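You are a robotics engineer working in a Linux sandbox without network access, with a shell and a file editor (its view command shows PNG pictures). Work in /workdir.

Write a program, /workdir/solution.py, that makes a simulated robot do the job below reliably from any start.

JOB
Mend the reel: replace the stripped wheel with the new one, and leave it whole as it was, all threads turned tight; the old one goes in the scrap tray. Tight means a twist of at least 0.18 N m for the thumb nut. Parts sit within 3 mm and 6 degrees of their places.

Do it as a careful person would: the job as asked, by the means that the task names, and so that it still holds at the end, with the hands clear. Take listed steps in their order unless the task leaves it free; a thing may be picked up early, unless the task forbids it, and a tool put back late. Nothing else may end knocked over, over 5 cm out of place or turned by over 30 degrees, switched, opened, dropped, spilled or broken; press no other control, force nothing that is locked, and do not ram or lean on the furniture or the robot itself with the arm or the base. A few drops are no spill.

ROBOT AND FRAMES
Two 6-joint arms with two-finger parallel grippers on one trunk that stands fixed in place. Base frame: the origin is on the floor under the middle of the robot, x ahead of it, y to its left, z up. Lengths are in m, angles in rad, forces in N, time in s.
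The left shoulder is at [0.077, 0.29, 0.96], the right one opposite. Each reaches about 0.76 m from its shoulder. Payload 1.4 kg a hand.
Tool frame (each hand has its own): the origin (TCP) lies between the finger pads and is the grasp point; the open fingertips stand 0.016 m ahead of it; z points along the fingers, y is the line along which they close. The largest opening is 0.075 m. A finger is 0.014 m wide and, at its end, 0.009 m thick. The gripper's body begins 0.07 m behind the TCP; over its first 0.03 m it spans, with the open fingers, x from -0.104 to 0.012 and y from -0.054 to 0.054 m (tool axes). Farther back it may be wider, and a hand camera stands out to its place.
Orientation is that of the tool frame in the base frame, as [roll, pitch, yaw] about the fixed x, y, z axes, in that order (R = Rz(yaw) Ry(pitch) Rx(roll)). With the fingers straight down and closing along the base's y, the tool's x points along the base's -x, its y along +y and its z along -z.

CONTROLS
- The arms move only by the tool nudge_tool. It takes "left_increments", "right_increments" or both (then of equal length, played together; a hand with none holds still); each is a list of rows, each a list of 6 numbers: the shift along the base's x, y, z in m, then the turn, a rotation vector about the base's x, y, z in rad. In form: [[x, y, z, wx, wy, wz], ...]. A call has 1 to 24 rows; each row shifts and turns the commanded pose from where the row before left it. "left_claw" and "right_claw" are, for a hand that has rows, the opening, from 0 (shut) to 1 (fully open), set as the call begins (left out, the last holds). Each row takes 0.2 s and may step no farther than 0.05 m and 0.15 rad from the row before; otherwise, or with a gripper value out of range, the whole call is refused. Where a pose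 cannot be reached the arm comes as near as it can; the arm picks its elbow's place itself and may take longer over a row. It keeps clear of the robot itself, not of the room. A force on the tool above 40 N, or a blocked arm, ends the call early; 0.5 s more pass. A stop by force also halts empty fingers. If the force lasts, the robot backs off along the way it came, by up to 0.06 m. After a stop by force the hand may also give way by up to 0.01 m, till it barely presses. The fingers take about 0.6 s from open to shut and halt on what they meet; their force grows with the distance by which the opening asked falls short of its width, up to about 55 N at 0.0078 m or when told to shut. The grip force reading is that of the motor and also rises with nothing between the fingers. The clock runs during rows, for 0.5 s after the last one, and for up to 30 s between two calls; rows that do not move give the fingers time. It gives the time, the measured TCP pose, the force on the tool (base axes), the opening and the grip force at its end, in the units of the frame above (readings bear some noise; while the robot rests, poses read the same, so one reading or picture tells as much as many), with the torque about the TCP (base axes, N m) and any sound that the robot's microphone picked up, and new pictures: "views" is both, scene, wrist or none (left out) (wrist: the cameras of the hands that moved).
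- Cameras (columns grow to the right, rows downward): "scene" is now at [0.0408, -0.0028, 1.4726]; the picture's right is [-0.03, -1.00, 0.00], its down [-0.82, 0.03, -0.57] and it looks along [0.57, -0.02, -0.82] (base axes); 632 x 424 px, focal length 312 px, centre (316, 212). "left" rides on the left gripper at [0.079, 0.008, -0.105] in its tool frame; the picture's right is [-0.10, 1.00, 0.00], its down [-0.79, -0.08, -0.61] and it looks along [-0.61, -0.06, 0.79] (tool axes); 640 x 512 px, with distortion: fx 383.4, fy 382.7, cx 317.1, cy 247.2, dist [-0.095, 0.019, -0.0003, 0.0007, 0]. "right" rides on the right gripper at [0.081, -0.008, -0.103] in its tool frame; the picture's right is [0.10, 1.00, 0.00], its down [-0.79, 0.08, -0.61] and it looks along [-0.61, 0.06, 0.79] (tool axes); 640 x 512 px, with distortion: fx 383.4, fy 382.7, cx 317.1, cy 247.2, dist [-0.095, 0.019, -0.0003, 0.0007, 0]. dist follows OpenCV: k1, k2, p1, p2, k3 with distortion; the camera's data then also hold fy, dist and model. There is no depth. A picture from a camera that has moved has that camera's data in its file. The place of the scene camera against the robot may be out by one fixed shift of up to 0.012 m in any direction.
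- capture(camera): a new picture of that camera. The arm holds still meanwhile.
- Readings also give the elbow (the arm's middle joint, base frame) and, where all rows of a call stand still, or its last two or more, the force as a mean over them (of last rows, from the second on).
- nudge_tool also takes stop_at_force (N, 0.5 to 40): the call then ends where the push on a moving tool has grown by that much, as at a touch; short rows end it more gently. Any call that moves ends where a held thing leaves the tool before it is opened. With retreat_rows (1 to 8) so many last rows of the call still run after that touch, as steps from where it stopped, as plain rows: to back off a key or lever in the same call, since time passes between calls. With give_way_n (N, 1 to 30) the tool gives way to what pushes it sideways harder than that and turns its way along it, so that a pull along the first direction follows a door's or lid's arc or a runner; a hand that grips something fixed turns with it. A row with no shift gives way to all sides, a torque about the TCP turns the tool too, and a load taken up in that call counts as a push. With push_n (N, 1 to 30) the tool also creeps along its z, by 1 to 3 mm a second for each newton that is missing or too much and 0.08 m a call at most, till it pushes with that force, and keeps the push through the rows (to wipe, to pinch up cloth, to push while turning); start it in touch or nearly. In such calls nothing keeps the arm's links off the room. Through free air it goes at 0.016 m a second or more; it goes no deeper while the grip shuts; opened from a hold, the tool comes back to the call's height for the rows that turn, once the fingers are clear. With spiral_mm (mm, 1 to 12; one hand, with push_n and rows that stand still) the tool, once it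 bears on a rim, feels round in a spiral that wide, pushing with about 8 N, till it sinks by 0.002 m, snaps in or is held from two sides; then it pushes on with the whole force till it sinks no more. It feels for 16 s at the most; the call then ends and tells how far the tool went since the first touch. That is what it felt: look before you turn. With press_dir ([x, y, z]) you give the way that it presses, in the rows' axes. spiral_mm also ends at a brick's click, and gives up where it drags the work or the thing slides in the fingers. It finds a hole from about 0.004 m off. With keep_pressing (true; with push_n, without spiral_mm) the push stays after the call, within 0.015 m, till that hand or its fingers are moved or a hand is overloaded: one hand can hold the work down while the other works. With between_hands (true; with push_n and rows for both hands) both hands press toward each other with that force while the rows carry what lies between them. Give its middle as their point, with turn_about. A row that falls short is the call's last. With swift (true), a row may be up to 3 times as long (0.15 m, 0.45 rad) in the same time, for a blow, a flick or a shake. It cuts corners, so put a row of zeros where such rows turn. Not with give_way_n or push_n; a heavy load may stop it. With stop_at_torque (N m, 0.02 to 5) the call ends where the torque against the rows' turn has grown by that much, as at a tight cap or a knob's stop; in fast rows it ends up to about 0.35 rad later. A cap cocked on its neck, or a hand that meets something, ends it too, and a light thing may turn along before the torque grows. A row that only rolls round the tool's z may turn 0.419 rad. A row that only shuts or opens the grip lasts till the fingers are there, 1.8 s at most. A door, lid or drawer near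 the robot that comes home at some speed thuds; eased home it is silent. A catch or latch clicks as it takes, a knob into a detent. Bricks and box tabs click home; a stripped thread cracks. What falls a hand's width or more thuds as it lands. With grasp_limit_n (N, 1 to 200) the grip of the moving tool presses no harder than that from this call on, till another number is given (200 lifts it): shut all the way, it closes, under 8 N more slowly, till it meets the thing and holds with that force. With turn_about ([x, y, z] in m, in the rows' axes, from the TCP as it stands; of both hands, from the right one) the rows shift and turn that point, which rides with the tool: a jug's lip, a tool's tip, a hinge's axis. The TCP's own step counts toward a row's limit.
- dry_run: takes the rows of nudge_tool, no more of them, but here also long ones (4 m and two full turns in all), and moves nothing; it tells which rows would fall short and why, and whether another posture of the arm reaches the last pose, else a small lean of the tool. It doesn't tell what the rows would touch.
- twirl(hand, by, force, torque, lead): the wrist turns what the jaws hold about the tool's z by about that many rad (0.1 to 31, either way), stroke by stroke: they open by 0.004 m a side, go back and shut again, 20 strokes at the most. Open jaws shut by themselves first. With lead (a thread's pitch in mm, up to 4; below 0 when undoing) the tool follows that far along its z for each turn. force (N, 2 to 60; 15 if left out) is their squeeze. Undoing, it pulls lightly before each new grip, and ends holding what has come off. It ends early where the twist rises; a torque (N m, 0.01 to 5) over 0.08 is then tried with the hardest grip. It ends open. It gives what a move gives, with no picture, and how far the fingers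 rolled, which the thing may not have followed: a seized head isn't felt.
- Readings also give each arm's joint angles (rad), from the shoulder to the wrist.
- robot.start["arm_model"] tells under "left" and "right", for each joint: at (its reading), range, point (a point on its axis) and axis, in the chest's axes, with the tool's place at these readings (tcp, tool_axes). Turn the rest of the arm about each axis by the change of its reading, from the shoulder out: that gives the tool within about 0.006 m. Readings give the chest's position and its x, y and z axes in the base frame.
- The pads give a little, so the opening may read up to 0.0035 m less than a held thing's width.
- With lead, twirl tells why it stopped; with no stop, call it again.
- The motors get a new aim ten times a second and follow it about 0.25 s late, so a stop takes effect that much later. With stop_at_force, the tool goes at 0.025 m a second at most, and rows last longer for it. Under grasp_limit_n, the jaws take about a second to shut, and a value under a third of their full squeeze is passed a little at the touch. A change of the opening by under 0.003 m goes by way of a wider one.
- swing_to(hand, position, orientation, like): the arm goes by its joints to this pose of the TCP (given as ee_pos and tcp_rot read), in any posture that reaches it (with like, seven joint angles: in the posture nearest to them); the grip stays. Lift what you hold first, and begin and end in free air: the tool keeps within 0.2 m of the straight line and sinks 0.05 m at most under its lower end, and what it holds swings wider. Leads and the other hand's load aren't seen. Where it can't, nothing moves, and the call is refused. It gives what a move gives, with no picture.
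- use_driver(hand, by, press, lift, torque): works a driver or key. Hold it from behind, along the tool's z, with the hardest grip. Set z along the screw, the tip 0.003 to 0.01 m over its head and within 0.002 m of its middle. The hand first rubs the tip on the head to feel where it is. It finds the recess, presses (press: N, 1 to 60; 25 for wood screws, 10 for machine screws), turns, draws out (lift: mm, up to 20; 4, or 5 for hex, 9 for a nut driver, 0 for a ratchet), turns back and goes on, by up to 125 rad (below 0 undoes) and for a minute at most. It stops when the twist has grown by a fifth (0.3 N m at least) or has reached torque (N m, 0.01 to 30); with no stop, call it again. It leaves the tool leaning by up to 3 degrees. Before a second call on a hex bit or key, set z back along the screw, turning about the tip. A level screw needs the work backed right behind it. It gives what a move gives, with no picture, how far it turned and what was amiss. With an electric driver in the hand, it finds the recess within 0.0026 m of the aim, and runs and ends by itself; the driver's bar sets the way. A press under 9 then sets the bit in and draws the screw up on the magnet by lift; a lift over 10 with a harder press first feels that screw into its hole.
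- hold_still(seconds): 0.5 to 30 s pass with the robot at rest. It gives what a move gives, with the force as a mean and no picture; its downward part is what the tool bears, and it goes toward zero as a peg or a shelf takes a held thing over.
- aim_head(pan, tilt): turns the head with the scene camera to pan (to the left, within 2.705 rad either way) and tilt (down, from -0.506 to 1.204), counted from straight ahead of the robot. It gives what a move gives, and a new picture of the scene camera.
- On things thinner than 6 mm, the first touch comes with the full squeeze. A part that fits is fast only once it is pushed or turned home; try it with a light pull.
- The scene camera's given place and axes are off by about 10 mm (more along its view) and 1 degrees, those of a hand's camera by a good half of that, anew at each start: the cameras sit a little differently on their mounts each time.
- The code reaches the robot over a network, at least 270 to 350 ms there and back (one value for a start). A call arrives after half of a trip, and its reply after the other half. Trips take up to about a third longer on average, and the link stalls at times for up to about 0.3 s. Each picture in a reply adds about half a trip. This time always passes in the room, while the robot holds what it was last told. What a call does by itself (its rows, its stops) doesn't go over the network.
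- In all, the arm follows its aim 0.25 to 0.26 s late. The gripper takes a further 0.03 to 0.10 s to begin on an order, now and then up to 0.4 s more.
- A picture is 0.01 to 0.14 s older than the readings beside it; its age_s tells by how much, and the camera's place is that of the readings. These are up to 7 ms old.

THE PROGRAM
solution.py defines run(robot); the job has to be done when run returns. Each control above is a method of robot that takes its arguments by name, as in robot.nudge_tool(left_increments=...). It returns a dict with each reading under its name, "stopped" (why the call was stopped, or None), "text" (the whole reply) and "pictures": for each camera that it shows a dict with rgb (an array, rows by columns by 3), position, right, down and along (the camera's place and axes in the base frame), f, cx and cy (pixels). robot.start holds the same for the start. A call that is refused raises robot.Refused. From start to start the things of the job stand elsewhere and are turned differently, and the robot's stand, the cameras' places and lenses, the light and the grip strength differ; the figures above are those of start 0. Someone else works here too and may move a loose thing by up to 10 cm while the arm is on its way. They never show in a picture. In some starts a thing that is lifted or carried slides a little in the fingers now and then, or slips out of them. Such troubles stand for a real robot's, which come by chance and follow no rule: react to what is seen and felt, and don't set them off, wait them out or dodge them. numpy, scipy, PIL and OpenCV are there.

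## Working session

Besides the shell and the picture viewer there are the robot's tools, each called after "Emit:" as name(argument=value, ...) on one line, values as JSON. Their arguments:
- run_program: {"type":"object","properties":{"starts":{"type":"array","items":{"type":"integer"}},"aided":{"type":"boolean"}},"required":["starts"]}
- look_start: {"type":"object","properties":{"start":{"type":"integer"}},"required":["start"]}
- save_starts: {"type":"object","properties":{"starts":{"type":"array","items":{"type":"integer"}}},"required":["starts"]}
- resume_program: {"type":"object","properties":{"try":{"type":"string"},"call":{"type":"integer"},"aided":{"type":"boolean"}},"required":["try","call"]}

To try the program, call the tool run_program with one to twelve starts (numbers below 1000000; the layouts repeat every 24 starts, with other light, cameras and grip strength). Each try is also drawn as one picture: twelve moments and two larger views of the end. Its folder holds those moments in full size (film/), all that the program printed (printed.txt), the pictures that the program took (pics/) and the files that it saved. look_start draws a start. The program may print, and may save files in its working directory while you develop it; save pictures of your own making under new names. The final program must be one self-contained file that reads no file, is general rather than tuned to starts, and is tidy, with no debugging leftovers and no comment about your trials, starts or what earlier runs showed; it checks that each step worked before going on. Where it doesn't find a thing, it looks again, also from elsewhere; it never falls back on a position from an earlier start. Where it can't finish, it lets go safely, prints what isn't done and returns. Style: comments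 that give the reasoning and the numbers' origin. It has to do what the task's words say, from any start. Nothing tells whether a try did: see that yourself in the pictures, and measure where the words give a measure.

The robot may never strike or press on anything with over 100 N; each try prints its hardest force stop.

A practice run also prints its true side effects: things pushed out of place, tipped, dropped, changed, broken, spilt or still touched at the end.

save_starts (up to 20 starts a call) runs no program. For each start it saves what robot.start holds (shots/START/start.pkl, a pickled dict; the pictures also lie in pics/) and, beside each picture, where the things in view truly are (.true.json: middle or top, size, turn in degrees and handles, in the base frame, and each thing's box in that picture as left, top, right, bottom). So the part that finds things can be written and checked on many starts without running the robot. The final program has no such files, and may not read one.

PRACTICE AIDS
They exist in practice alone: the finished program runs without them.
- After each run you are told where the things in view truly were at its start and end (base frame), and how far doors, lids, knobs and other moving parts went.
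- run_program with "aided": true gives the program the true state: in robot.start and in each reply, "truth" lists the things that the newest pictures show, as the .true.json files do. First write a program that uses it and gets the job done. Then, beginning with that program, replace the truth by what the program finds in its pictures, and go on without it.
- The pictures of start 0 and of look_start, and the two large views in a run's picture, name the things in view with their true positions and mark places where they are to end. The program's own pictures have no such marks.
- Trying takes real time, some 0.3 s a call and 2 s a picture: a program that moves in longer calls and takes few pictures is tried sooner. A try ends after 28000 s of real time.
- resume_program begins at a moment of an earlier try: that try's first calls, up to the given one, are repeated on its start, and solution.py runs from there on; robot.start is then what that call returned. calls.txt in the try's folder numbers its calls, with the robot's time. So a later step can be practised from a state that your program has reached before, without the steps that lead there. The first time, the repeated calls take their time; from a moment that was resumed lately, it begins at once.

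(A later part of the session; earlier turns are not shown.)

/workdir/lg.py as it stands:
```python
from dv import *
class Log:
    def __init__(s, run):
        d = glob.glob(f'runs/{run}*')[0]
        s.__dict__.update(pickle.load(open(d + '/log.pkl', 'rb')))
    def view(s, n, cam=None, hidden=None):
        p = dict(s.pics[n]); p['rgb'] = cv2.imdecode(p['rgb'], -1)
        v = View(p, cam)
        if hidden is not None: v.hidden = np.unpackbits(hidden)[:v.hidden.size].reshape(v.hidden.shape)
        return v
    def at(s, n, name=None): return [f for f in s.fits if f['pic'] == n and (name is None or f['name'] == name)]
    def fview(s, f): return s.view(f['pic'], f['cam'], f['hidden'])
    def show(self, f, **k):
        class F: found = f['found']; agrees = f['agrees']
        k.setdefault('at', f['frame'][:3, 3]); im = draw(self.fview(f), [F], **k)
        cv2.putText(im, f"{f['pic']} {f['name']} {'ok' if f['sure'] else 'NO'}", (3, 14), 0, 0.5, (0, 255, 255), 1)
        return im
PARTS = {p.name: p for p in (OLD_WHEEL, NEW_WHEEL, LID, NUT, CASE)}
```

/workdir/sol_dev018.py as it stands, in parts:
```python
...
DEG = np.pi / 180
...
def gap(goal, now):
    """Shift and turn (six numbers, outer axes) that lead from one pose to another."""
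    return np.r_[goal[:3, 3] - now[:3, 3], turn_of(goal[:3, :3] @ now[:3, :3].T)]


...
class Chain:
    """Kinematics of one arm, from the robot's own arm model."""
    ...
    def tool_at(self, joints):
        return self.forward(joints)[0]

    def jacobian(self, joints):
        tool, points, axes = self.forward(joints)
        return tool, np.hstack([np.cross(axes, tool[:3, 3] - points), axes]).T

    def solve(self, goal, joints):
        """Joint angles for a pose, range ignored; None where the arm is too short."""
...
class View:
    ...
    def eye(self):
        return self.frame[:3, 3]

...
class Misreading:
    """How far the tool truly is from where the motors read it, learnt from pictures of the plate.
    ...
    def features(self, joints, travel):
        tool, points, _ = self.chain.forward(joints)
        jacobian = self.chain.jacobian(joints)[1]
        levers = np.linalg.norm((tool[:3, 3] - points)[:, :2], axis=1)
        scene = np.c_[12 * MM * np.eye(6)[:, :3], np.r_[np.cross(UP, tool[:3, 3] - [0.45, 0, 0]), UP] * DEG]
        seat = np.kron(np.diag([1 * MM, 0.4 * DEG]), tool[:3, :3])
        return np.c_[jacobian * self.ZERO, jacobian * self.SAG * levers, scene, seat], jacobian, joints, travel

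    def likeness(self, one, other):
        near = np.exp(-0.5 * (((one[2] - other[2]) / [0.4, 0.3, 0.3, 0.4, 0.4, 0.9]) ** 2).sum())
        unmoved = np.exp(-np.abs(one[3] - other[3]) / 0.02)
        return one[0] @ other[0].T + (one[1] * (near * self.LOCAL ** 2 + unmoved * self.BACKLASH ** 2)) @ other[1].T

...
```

```bash
cd /workdir && cat > t13.py <<'E'
from lg import *
import sys
L=Log(sys.argv[1]); a,b=map(int,sys.argv[2:4])
np.set_printoptions(precision=1,suppress=True,linewidth=250,floatmode='fixed',sign=' ')
for side,q0,lead,ran,qg,q,st,n,k,c in L.moves:
    if a<=c<=b: print(c,side[0],'%2d'%n,'F' if k.get('free',True) else 'c','want',(qg-q0)*1e3,'err',(q-qg)*1e3,'off',st[:6]*1e3,'play',st[6:9]*1e3)
E
python t13.py 018 317 400
```

```text
317 r 15 F want [-829.3 -433.1  -29.8  713.6   10.4 -125.8] err [ -4.1  17.2 -15.6   3.2  -0.4  -0.4] off [ 16.7 -14.8  -5.4  13.0   4.5  13.2] play [  2.3  14.1   8.9]
319 r 15 F want [ 834.5  413.1   52.7 -733.0   -9.1  125.3] err [-1.2 -5.0  3.7  2.3 -2.9 -2.1] off [ 17.3 -11.1  -7.8  10.5   6.5  14.6] play [  2.3  14.1   8.9]
322 r  8 F want [ 274.1  300.9 -230.3  -73.3    5.3   16.7] err [  5.5 -12.5  15.5  -9.5   3.8   3.1] off [ 13.9  -5.7 -12.7  12.1   5.0  13.6] play [  2.3  14.1   8.9]
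325 r  4 F want [  4.0  46.1  14.9 -56.5  -3.4   4.5] err [ 1.3 -4.5  9.7 -1.4  1.9 -0.9] off [ 13.4  -4.6 -15.8  11.6   4.7  14.2] play [  2.3  14.1   8.7]
328 r  3 F want [ -0.6  26.4   7.8 -39.6  -1.5  -2.1] err [ 0.1 -2.1  8.6 -5.8  1.1  3.0] off [ 13.4  -4.5 -17.7  12.4   4.7  14.2] play [  2.3  14.1   8.6]
330 r  3 F want [ -0.4  17.9  -6.0 -12.4  -0.6  -2.7] err [  1.1   3.4 -16.2   4.2   3.3   1.9] off [ 13.4  -4.5 -14.4  12.3   4.7  14.2] play [  2.3  14.2   8.3]
331 r  3 F want [-1.3 -3.4 16.3 -4.2 -3.3 -1.9] err [-1.6  1.8 -5.3  1.8 -0.5  1.5] off [ 13.4  -4.9 -13.7  11.7   4.9  14.3] play [  2.3  14.2   8.4]
332 r  3 F want [ 1.6 -1.9  5.3 -1.8  0.6 -1.5] err [-0.8  0.8 -0.4  1.6 -1.0  1.9] off [ 13.4  -4.9 -13.6  11.7   4.9  14.3] play [  2.3  14.2   8.4]
334 r  5 F want [ -0.0 -26.8  -9.5  36.1  -0.2  -0.1] err [-0.7  2.6 -1.2  2.1 -0.1  0.9] off [ 13.4  -5.6 -13.7  11.3   4.9  14.2] play [  2.3  14.3   8.4]
336 r  9 F want [  0.1 -57.2 -29.7  88.4  -0.2  -0.3] err [ 0.3 -1.3  5.2 -4.5  0.1 -0.7] off [ 13.4  -5.7 -14.3  11.7   4.9  14.2] play [  2.3  14.3   8.4]
337 r 12 F want [-286.1 -286.1  211.8   82.2   -9.8  -26.3] err [ 1.9  2.1 -4.6 -0.7  0.5 -0.7] off [ 12.3  -5.8 -12.7  12.8   4.9  14.7] play [  2.4  14.3   8.4]
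339 r  3 F want [ -4.3   6.2  31.7 -40.3   0.7   1.3] err [-2.2  6.2 -3.9  2.1 -1.2 -2.2] off [ 12.9  -7.2 -12.4  12.7   5.2  15.0] play [  2.3  14.2   8.5]
340 r  3 F want [  2.4   1.1  11.6 -17.1   1.2   2.1] err [ 1.5  2.3 -5.5  6.2 -0.6 -2.2] off [ 12.5  -7.4 -11.7  11.8   5.0  14.8] play [  2.3  14.2   8.5]
341 r  3 F want [-1.2 -2.3  5.5 -6.2  0.6  2.2] err [-4.0  1.3 -5.5  6.0 -1.6 -1.8] off [ 13.3  -7.4 -11.7  11.8   5.4  15.1] play [  2.2  14.2   8.5]
342 r  3 F want [ 4.0 -1.3  5.5 -6.0  1.4  1.7] err [ 1.0 -1.7 -1.7 -0.5  3.2 -2.3] off [ 13.2  -7.6 -11.4  12.0   4.6  14.9] play [  2.2  14.2   8.5]
343 r  3 F want [-0.9  1.6  1.8  0.5 -3.2  2.3] err [-1.7  3.8 -2.6  4.7 -0.2 -1.5] off [ 13.2  -8.2 -11.0  11.8   4.6  14.9] play [  2.2  14.2   8.5]
345 r  3 F want [ 1.7 -4.0  3.9 -6.6 -0.7  1.7] err [-0.6 -4.5  3.2  0.7  0.0 -2.3] off [ 13.2  -7.5 -11.3  11.5   4.6  14.9] play [  2.2  14.2   8.5]
346 r  3 F want [ 0.7  4.5 -3.2 -0.8 -0.0  2.3] err [-1.9  0.2 -1.9  3.8  0.2 -1.9] off [ 13.2  -7.4 -11.1  11.3   4.6  14.9] play [  2.2  14.2   8.5]
347 r  3 F want [ 1.9 -0.2  1.9 -3.8 -0.2  1.9] err [-0.8  0.2 -1.8  3.8  0.0 -2.3] off [ 13.2  -7.4 -11.1  11.3   4.6  14.9] play [  2.2  14.2   8.5]
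348 r  3 F want [ 0.8 -0.2  1.8 -3.8 -0.0  2.4] err [ 0.5  0.6 -2.1  3.5  0.2 -1.6] off [ 13.2  -7.4 -11.1  11.3   4.6  14.9] play [  2.2  14.2   8.5]
350 r  3 F want [ 2.0  1.0 -0.4 -1.2  0.5  2.0] err [-2.2 -0.3  0.7  1.6 -1.1 -2.1] off [ 13.2  -7.4 -11.1  11.3   4.6  14.9] play [  2.2  14.2   8.5]
351 r  3 F want [ 2.2  0.3 -0.7 -1.6  1.1  2.1] err [-2.0 -0.6 -0.5  1.4 -1.1 -2.0] off [ 13.2  -7.4 -11.1  11.3   4.6  14.9] play [  2.2  14.2   8.5]
352 r  3 F want [ 2.0  0.5  0.5 -1.2  1.1  2.0] err [-2.0 -0.8 -4.9  7.9  0.0 -2.0] off [ 13.2  -7.4 -11.1  11.3   4.6  14.9] play [  2.2  14.2   8.5]
353 r  3 F want [ 2.1  0.8  4.9 -7.9 -0.0  2.0] err [-1.4  2.3 -3.4  2.9  0.8 -2.7] off [ 13.2  -7.7 -10.9  11.0   4.6  14.9] play [  2.2  14.2   8.5]
355 r  3 F want [ 0.3 -2.8  3.8 -2.6 -1.5  1.7] err [-2.4  1.1 -2.4  3.2 -0.4 -0.6] off [ 13.2  -7.7 -10.9  11.0   4.6  14.9] play [  2.2  14.2   8.5]
356 r  3 F want [ 2.4 -1.1  2.4 -3.2  0.4  0.6] err [-1.7  0.8 -0.8  1.5 -0.6 -1.3] off [ 13.2  -7.7 -10.9  11.0   4.6  14.9] play [  2.2  14.2   8.5]
357 r  3 F want [ 1.6 -0.8  0.8 -1.5  0.6  1.3] err [-3.0 -1.1 -1.5  0.7 -0.7 -1.0] off [ 13.2  -7.7 -10.9  11.0   4.6  14.9] play [  2.2  14.2   8.5]
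358 r  3 F want [ 2.9  1.1  1.5 -0.8  0.7  0.9] err [-4.3 -0.1 -1.4  3.0 -0.4 -1.8] off [ 13.2  -7.7 -10.9  11.0   4.6  14.9] play [  2.2  14.2   8.5]
360 r  3 c want [  1.2   6.1   9.5 -18.2  -0.1   1.3] err [-1.9  1.0 -2.0  4.4 -0.5 -1.0] off [ 13.2  -7.7 -10.9  11.0   4.6  14.9] play [  2.2  14.2   8.5]
361 r  3 c want [  1.8   6.5   9.1 -19.1   0.4   1.0] err [-1.2  1.2 -6.7  6.6 -0.3 -1.2] off [ 13.2  -7.7 -10.9  11.0   4.6  14.9] play [  2.2  14.2   8.5]
362 r  3 c want [  1.2   3.6  11.0 -15.8   0.3   1.2] err [-1.3  2.2 -6.7  7.1 -0.3 -1.2] off [ 13.2  -7.7 -10.9  11.0   4.6  14.9] play [  2.2  14.2   8.5]
363 r  3 c want [  1.3   3.4  11.5 -17.6   0.3   1.2] err [ -2.0  -1.1 -10.1  13.8  -0.3  -0.4] off [ 13.2  -7.7 -10.9  11.0   4.6  14.9] play [  2.2  14.2   8.5]
364 r  3 c want [  2.0   7.2  15.2 -25.1   0.3   0.4] err [ -1.9  -6.8 -14.8  23.7  -0.3  -0.3] off [ 13.2  -7.7 -10.9  11.0   4.6  14.9] play [  2.2  14.2   8.5]
365 r 13 c want [  13.4   57.1  -90.6  240.0  270.4 1396.6] err [ -5.3  -1.9  -3.8   2.3 -11.3 -10.7] off [ 13.2  -7.7 -10.9  11.0   4.6  14.9] play [  2.2  14.2   8.5]
368 r 23 F want [  -10.0    -3.4    -2.7    24.7  -506.5 -2784.5] err [-2.5  0.8 -4.5  8.7  8.2 -1.5] off [ 15.1  -7.2 -10.8   8.9   0.6  15.3] play [  2.1  14.2   8.4]
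370 r  3 F want [  2.3   5.7   4.1 -14.0  -8.9   1.9] err [ 1.8  2.2 -2.0  5.5  8.1 -2.1] off [ 14.5  -7.3 -10.3   8.1   0.4  15.1] play [  2.0  14.2   8.5]
371 r  3 F want [-1.8 -2.2  2.0 -5.5 -8.1  2.1] err [ 0.4  1.4 -2.3  2.9  7.9 -2.4] off [ 14.5  -7.3 -10.3   8.1   0.4  15.1] play [  2.0  14.2   8.5]
372 r  3 F want [-0.4 -1.4  2.3 -2.9 -7.9  2.4] err [ 0.2  0.3 -1.3  2.6  6.0 -2.5] off [ 14.5  -7.3 -10.3   8.1   0.4  15.1] play [  2.0  14.2   8.5]
373 r  3 F want [-0.2 -0.3  1.4 -2.6 -6.0  2.5] err [ 1.4  0.1 -0.1  0.2  5.4  6.3] off [ 14.3  -7.3 -10.3   8.2   0.2  13.4] play [  2.0  14.2   8.5]
375 r 23 c want [  19.1    2.7    3.0  -20.6  517.4 2793.4] err [ -1.5  -9.4   9.1  -9.1  -7.8 -13.8] off [ 14.3  -7.3 -10.3   8.2   0.2  13.4] play [  2.0  14.2   8.5]
378 r 23 F want [  -14.4     4.6   -14.7    36.8  -508.8 -2781.5] err [-0.8  2.7 -7.4 10.4  4.4 -0.1] off [14.8 -7.3 -9.7  6.4 -1.4 13.2] play [  2.0  14.2   8.4]
380 r  3 F want [  1.0  -0.1   9.7 -15.5  -4.9   1.1] err [ 0.4 -0.1 -6.7  3.1  4.3 -1.3] off [14.8 -7.4 -9.5  6.1 -1.4 13.2] play [  2.0  14.2   8.4]
381 r  3 F want [-0.4  0.1  6.7 -3.1 -4.3  1.3] err [-0.7 -0.0 -5.4  3.1  4.4 -1.1] off [14.8 -7.4 -9.5  6.1 -1.4 13.2] play [  2.0  14.2   8.4]
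382 r  3 F want [ 0.8  0.0  5.4 -3.1 -4.4  1.1] err [ 0.6 -0.1 -5.3  3.1  4.5 -0.9] off [14.8 -7.4 -9.5  6.1 -1.4 13.2] play [  2.0  14.2   8.4]
383 r  3 F want [-0.6  0.1  5.3 -3.1 -4.5  0.9] err [ 1.1 -0.9 -4.7  3.6  4.4 -0.6] off [14.8 -7.4 -9.5  6.1 -1.4 13.2] play [  2.0  14.2   8.4]
385 r 23 c want [  18.1    2.1    3.6  -22.9  516.6 2799.5] err [ -2.7  -8.4   7.3  -2.1 -11.6 -17.5] off [14.8 -7.4 -9.5  6.1 -1.4 13.2] play [  2.0  14.2   8.4]
388 r 23 F want [  -15.6     6.2   -10.7    31.9  -502.2 -2780.9] err [ 1.3  3.5 -4.3  3.5  4.3 -1.2] off [14.6 -8.0 -9.0  5.8 -2.7 13.7] play [  2.0  14.2   8.4]
390 r  3 F want [  1.4  -3.7  12.1 -11.9  -4.2   3.8] err [ 2.0  1.2 -5.4  2.4  4.2  2.1] off [14.1 -8.4 -8.2  5.7 -2.9 13.4] play [  2.0  14.2   8.5]
391 r  3 F want [-2.0 -1.2  5.4 -2.4 -4.2 -2.1] err [-0.1  0.0 -0.3  1.2  2.6  1.5] off [14.1 -8.4 -8.2  5.7 -2.9 13.4] play [  2.0  14.2   8.5]
393 r 23 c want [  19.7    3.8    0.7  -18.8  517.5 2797.3] err [ -6.6 -12.1  16.4 -15.0 -11.0 -13.7] off [14.1 -8.4 -8.2  5.7 -2.9 13.4] play [  2.0  14.2   8.5]
396 r 23 F want [  -11.4     7.5   -27.8    53.5  -507.3 -2781.8] err [ 3.1  8.4 -6.8 -0.7  3.9  5.1] off [ 13.5 -10.1  -7.3   6.5  -3.6  12.6] play [  2.0  14.2   8.4]
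398 r  3 F want [-3.4 -5.2  8.6 -3.7 -3.8 -5.1] err [ 1.6 -1.0  0.5 -1.4  3.0 -1.8] off [13.6 -9.9 -7.2  6.8 -3.5 12.9] play [  2.0  14.1   8.5]
400 r 23 c want [  17.0    3.7    0.6  -18.0  517.0 2798.6] err [ -7.5 -10.4  12.5 -11.0 -12.8 -14.7] off [13.6 -9.9 -7.2  6.8 -3.5 12.9] play [  2.0  14.1   8.5]
```

```bash
cd /workdir && cat > t14.py <<'E'
from lg import *
import sys
np.set_printoptions(precision=2,suppress=True,linewidth=250)
L=Log('018'); ch=Chain(L.start,'right')
D=[]
for side,q0,lead,ran,qg,q,st,n,k,c in L.moves:
    if side=='right' and c<472:
        J=ch.jacobian(q)[1]; T0=ch.tool_at(q0); T=ch.tool_at(q)
        D.append(dict(q0=q0,q=q,lead=lead,ran=ran,want=qg-q0,n=n,free=k.get('free',True),J=J,Ji=np.linalg.inv(J),way=gap(T,T0),c=c))
def sim(qp=0.15,qr=0.4,lp=0.003,lr=0.003,ql=0.003,rp=0.6,rr=3,thr=1.5e-3,cart=True,cens=True,rl=0):
    play=np.array([3,11,7.5,4,4,5])*1e-3
    x=np.r_[np.zeros(6),play]; P=np.diag(np.r_[[8e-3]*6,0.4*play]**2); E=[]; Jl=D[0]['J']; nll=0
    for d in D:
        Ji=d['Ji']
        if cart:
            A=np.eye(12); A[:6,:6]=Ji@Jl; x=A@x; P=A@P@A.T
        Jl=d['J']
        dp,dr=np.linalg.norm(d['way'][:3]),np.linalg.norm(d['way'][3:])
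        Q=np.diag(np.r_[[(qp*1e-3)**2+(lp*dp)**2]*3,[(qr*1e-3)**2+(lr*dr)**2]*3])
        P[:6,:6]+=Ji@Q@Ji.T+np.eye(6)*(ql*np.abs(d['q']-d['q0'])[:4].max())**2
        if not d['free']: continue
        dq=d['q']-d['q0']
        if d['n']>10: s=d['ran']; use=s!=0
        else:
            s=np.sign(d['want']); use=(s*dq>thr)|((np.abs(d['want'])>thr)&cens)
        if not use.any(): continue
        R=Ji@np.diag(np.r_[[rp*1e-3]*3,[rr*1e-3]*3]**2)@Ji.T+np.eye(6)*(1e-3**2+(rl*1e-3*(d['n']>10))**2)
        H=np.c_[np.eye(6),np.diag(s)][use]; inn=d['lead'][use]-H@x
        if d['n']<=10:
            ev=(s*dq>1.5e-3)|(np.abs(d['want'])>1.5e-3)
            r=(d['lead']-np.c_[np.eye(6),np.diag(s)]@x)*ev
            stuck=np.abs(dq)<1e-3
            r=np.where(stuck,s*np.maximum(s*r,0),r)
            E.append(d['J']@r*1e3)
        S=H@P@H.T+R[np.ix_(use,use)]; K=P@H.T@np.linalg.inv(S); x=x+K@inn; P=P-K@H@P
    E=np.array(E); return np.sqrt((E**2).mean(0)), round(np.sqrt((E[:,:2]**2).sum(1).mean()),3),len(E),x[6:]*1e3
for k in [{},dict(cart=False),dict(cens=False),dict(qp=0.05),dict(qp=0.3),dict(qp=0.5),dict(qr=0.1),dict(qr=1),dict(qr=2),dict(lp=0),dict(lp=0.01),dict(lp=0.02),dict(lr=0),dict(lr=0.001),dict(lr=0.006),dict(ql=0),dict(ql=0.01),dict(rl=3),dict(rl=8),dict(rp=0.3),dict(rp=1),dict(rr=1.5),dict(rr=5),dict(thr=0.8e-3)]: print(k,*sim(**k))
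E
python t14.py
```

```text
{} [0.95 0.83 1.18 2.82 3.79 2.67] 1.261 159 [ 2.35 13.14  7.92  3.67  4.32  3.69]
{'cart': False} [1.15 0.83 1.16 2.61 3.9  2.58] 1.419 159 [ 2.01 13.17  7.97  3.77  3.66  3.46]
{'cens': False} [1.04 0.89 1.18 3.   4.03 2.69] 1.368 141 [ 2.36 13.41  8.21  3.93  4.22  4.85]
{'qp': 0.05} [0.98 0.89 1.24 2.85 3.86 2.73] 1.323 159 [ 2.39 13.24  8.04  3.96  4.25  3.65]
{'qp': 0.3} [0.94 0.82 1.17 2.81 3.77 2.67] 1.244 159 [ 2.31 13.05  7.82  3.46  4.34  3.69]
{'qp': 0.5} [0.93 0.83 1.19 2.81 3.75 2.7 ] 1.25 159 [ 2.29 12.97  7.73  3.31  4.34  3.69]
{'qr': 0.1} [0.95 0.83 1.18 2.81 3.81 2.67] 1.262 159 [ 2.36 13.13  7.92  3.7   4.35  3.65]
{'qr': 1} [0.95 0.83 1.18 2.82 3.76 2.67] 1.261 159 [ 2.31 13.17  7.92  3.62  4.24  3.72]
{'qr': 2} [0.95 0.84 1.18 2.86 3.76 2.72] 1.269 159 [ 2.3  13.2   7.93  3.61  4.13  3.71]
{'lp': 0} [0.95 0.83 1.17 2.83 3.82 2.69] 1.258 159 [ 2.42 13.17  7.98  3.76  4.43  3.76]
{'lp': 0.01} [0.95 0.84 1.21 2.8  3.74 2.64] 1.273 159 [ 2.22 13.11  7.82  3.51  4.18  3.57]
{'lp': 0.02} [0.94 0.85 1.24 2.79 3.71 2.65] 1.272 159 [ 2.16 13.05  7.73  3.36  4.18  3.55]
{'lr': 0} [0.96 0.82 1.18 2.8  3.7  2.42] 1.267 159 [ 2.37 13.09  7.96  3.74  4.59  4.07]
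{'lr': 0.001} [0.95 0.83 1.18 2.79 3.73 2.54] 1.259 159 [ 2.37 13.12  7.94  3.7   4.47  3.81]
{'lr': 0.006} [0.95 0.83 1.18 2.86 3.81 2.71] 1.263 159 [ 2.32 13.16  7.91  3.66  4.15  3.62]
{'ql': 0} [0.94 0.82 1.14 2.73 3.78 2.67] 1.248 159 [ 2.5  13.1   7.92  3.73  4.65  3.77]
{'ql': 0.01} [0.96 0.85 1.23 2.95 3.77 2.66] 1.277 159 [ 2.06 13.2   7.77  3.42  3.82  3.45]
{'rl': 3} [0.94 0.88 1.24 2.91 3.78 2.72] 1.287 159 [ 2.07 13.18  7.69  3.26  4.19  3.43]
{'rl': 8} [0.94 0.94 1.28 3.04 3.81 2.74] 1.33 159 [ 1.88 13.24  7.54  2.97  3.89  3.  ]
{'rp': 0.3} [0.96 0.83 1.18 2.82 3.85 2.65] 1.272 159 [ 2.3  13.11  7.91  3.78  4.23  3.74]
{'rp': 1} [0.94 0.84 1.2  2.82 3.77 2.7 ] 1.261 159 [ 2.37 13.07  7.89  3.54  4.35  3.66]
{'rr': 1.5} [0.94 0.83 1.2  2.87 3.74 2.72] 1.247 159 [ 2.13 13.02  7.84  3.46  4.03  3.48]
{'rr': 5} [0.96 0.84 1.16 2.76 3.83 2.61] 1.274 159 [ 2.51 13.24  7.96  3.79  4.46  3.93]
{'thr': 0.0008} [0.92 0.82 1.21 2.86 3.69 2.69] 1.233 159 [ 2.04 13.01  7.52  3.27  2.86  2.87]
```

```bash
cd /workdir && cat > t15.py <<'E'
from lg import *
import sys
np.set_printoptions(precision=2,suppress=True,linewidth=250)
for run in sys.argv[1:]:
  L=Log(run)
  for side,sg in (('right',-1),('left',1)):
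    ch=Chain(L.start,side)
    Q=np.array([np.array(r[side+'_joint angles'])[ch.used] for n,k,r in L.log if side+'_joint angles' in r])
    F=[f for f in L.fixes if np.sign(f[0])==sg]
    if len(F)<30: continue
    # motor history: from moves (sharpened) 
    M=[m for m in L.moves if m[0]==side]; qi=5 if len(M[0])==10 else 4
    H=np.array([m[qi] for m in M])
    idx=[];k=0
    for f in F:
        d=np.abs(H[k:]-f[1]).max(1); j=k+int(np.argmax(d<d.min()+1e-9)); 
        idx.append(j); k=j if d.min()<2e-3 else k
    mis=Misreading(ch); feats=[mis.features(f[1],f[2]) for f in F]
    y=np.concatenate([f[3] for f in F])
    def ll(bs,BL,sb):
        S=np.zeros((len(H),6)); link=H[0].copy()
        for i,q in enumerate(H): link=np.clip(link,q-bs,q+bs); S[i]=(link-q)/bs
        Misreading.BACKLASH=BL
        K=np.block([[mis.likeness(a,b) for b in feats] for a in feats])
        for i,f in enumerate(F): K[6*i:6*i+6,6*i:6*i+6]+=f[4]
        B=np.concatenate([ft[1]*S[j] for ft,j in zip(feats,idx)])
        K=K+B@np.diag(sb**2)@B.T
        w=np.linalg.solve(K,y)
        return round(-0.5*y@w-0.5*np.linalg.slogdet(K)[1],1), sb**2*(B.T@w)*1e3
    BL=np.array([0.15, 0.05, 0.06, 0.12, 0.17, 0.2])*DEG
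    print(run,side,len(F),ll(np.ones(6)*2e-3,BL,np.zeros(6)))
    for b in (0.5e-3,1e-3,2e-3,3e-3):
        for s in (1,0.5,0.25): print(b,s,*ll(np.ones(6)*b,BL*s,np.ones(6)*3e-3))
E
python t15.py 018
```

```text
018 right 72 (np.float64(2644.3), array([ 0.,  0.,  0., -0.,  0., -0.]))
0.0005 1 2639.0 [1.16 0.3  0.07 0.02 0.56 0.26]
0.0005 0.5 2747.1 [1.15 0.31 0.12 0.1  0.65 0.17]
0.0005 0.25 2801.2 [1.2  0.33 0.15 0.17 0.77 0.12]
0.001 1 2640.9 [ 1.42  0.23  0.11 -0.02  0.63  0.25]
0.001 0.5 2751.4 [1.38 0.23 0.16 0.04 0.7  0.17]
0.001 0.25 2809.3 [1.39 0.23 0.19 0.08 0.76 0.09]
0.002 1 2643.1 [ 2.02  0.2   0.14 -0.05  0.58  0.12]
0.002 0.5 2756.6 [ 1.98  0.21  0.17 -0.03  0.55  0.05]
0.002 0.25 2821.4 [ 1.99  0.21  0.18 -0.03  0.49  0.01]
0.003 1 2643.7 [ 2.53  0.22  0.15 -0.02  0.58  0.06]
0.003 0.5 2757.0 [2.55 0.24 0.17 0.02 0.57 0.02]
0.003 0.25 2822.3 [2.53 0.26 0.18 0.04 0.49 0.04]
```

```bash
cd /workdir && cat > t16.py <<'E'
from lg import *
import sys
np.set_printoptions(precision=3,suppress=True,linewidth=250)
L=Log('018'); side='right'; ch=Chain(L.start,side)
F=[f for f in L.fixes if f[0]<0]
H=np.array([m[5] for m in L.moves if m[0]==side]); idx=[];k=0
for f in F:
    d=np.abs(H[k:]-f[1]).max(1); j=k+int(np.argmax(d<d.min()+1e-9)); idx.append(j); k=j if d.min()<2e-3 else k
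mis=Misreading(ch); feats=[mis.features(f[1],f[2]) for f in F]; y=np.concatenate([f[3] for f in F])
A=np.concatenate([f[0] for f in feats]); J=np.concatenate([f[1] for f in feats]); q=np.array([f[2] for f in feats]); tr=np.array([f[3] for f in feats])
import scipy.linalg as sl
N=sl.block_diag(*[f[4] for f in F])
def ll(LOC,BL,bs,sb,ls=1,loo=False):
    S=np.zeros((len(H),6)); link=H[0].copy()
    for i,h in enumerate(H): link=np.clip(link,h-bs,h+bs); S[i]=(link-h)/bs
    near=np.exp(-0.5*(((q[:,None]-q[None])/(ls*np.array([0.4,0.3,0.3,0.4,0.4,0.9])))**2).sum(-1))
    K=A@A.T+N
    for j in range(6):
        k=near*LOC[j]**2+np.exp(-np.abs(tr[:,None,j]-tr[None,:,j])/0.02)*BL[j]**2+np.outer(S[idx,j],S[idx,j])*sb[j]**2
        K=K+np.kron(k,np.ones((6,6)))*np.outer(J[:,j],J[:,j])
    if loo:
        E=[]
        for i in range(8,len(F)):
            m=K[6*i:6*i+6,:6*i]@np.linalg.solve(K[:6*i,:6*i],y[:6*i]); m2=K[6*i:6*i+6,:6*i+6]
            E.append((y[6*i:6*i+6]-m)*1e3)
        return np.median(np.abs(E),0)*1.48
    return -0.5*y@np.linalg.solve(K,y)-0.5*np.linalg.slogdet(K)[1]
LOC=Misreading.LOCAL; BL=Misreading.BACKLASH
print('old',ll(LOC,BL,2.5e-3,np.zeros(6)),ll(LOC,BL,2.5e-3,np.zeros(6),loo=True))
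sb=np.array([2.5,.5,.5,.5,1.5,1.5])*1e-3
for s in (0.25,0.12,0.05,0.01):
  for l in (1,0.5,0.25):
    print(s,l,round(ll(LOC*l,BL*s,2.5e-3,sb),1),ll(LOC*l,BL*s,2.5e-3,sb,loo=True))
for b in (1,2,2.5,3,4,5): print('b',b,round(ll(LOC*.5,BL*.12,b*1e-3,sb),1),ll(LOC*.5,BL*.12,b*1e-3,sb,loo=True))
E
python t16.py
```

```text
old 2644.252830830618 [0.247 0.329 0.23  1.231 1.157 1.685]
0.25 1 2829.2 [0.189 0.181 0.178 1.227 1.004 0.819]
0.25 0.5 2847.5 [0.166 0.183 0.2   1.255 1.102 0.832]
0.25 0.25 2855.9 [0.158 0.188 0.195 1.59  1.159 0.89 ]
0.12 1 2850.4 [0.193 0.186 0.178 1.261 0.973 0.861]
0.12 0.5 2869.5 [0.155 0.177 0.201 1.239 0.999 0.809]
0.12 0.25 2877.6 [0.16  0.188 0.208 1.806 1.07  0.906]
0.05 1 2847.3 [0.215 0.191 0.179 1.273 1.009 0.903]
0.05 0.5 2865.9 [0.181 0.173 0.209 1.258 1.036 0.831]
0.05 0.25 2873.2 [0.18  0.198 0.217 1.793 1.077 0.921]
0.01 1 2843.8 [0.212 0.19  0.182 1.304 1.035 0.917]
0.01 0.5 2861.8 [0.185 0.172 0.213 1.279 1.042 0.864]
0.01 0.25 2868.7 [0.178 0.2   0.219 1.851 1.049 0.937]
b 1 2842.0 [0.2   0.23  0.198 1.607 1.128 0.972]
b 2 2866.3 [0.166 0.198 0.212 1.316 1.016 0.816]
b 2.5 2869.5 [0.155 0.177 0.201 1.239 0.999 0.809]
b 3 2869.0 [0.168 0.176 0.197 1.177 0.99  0.884]
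b 4 2866.8 [0.176 0.199 0.198 1.159 1.038 1.096]
b 5 2861.3 [0.182 0.218 0.201 1.146 1.049 1.156]
```

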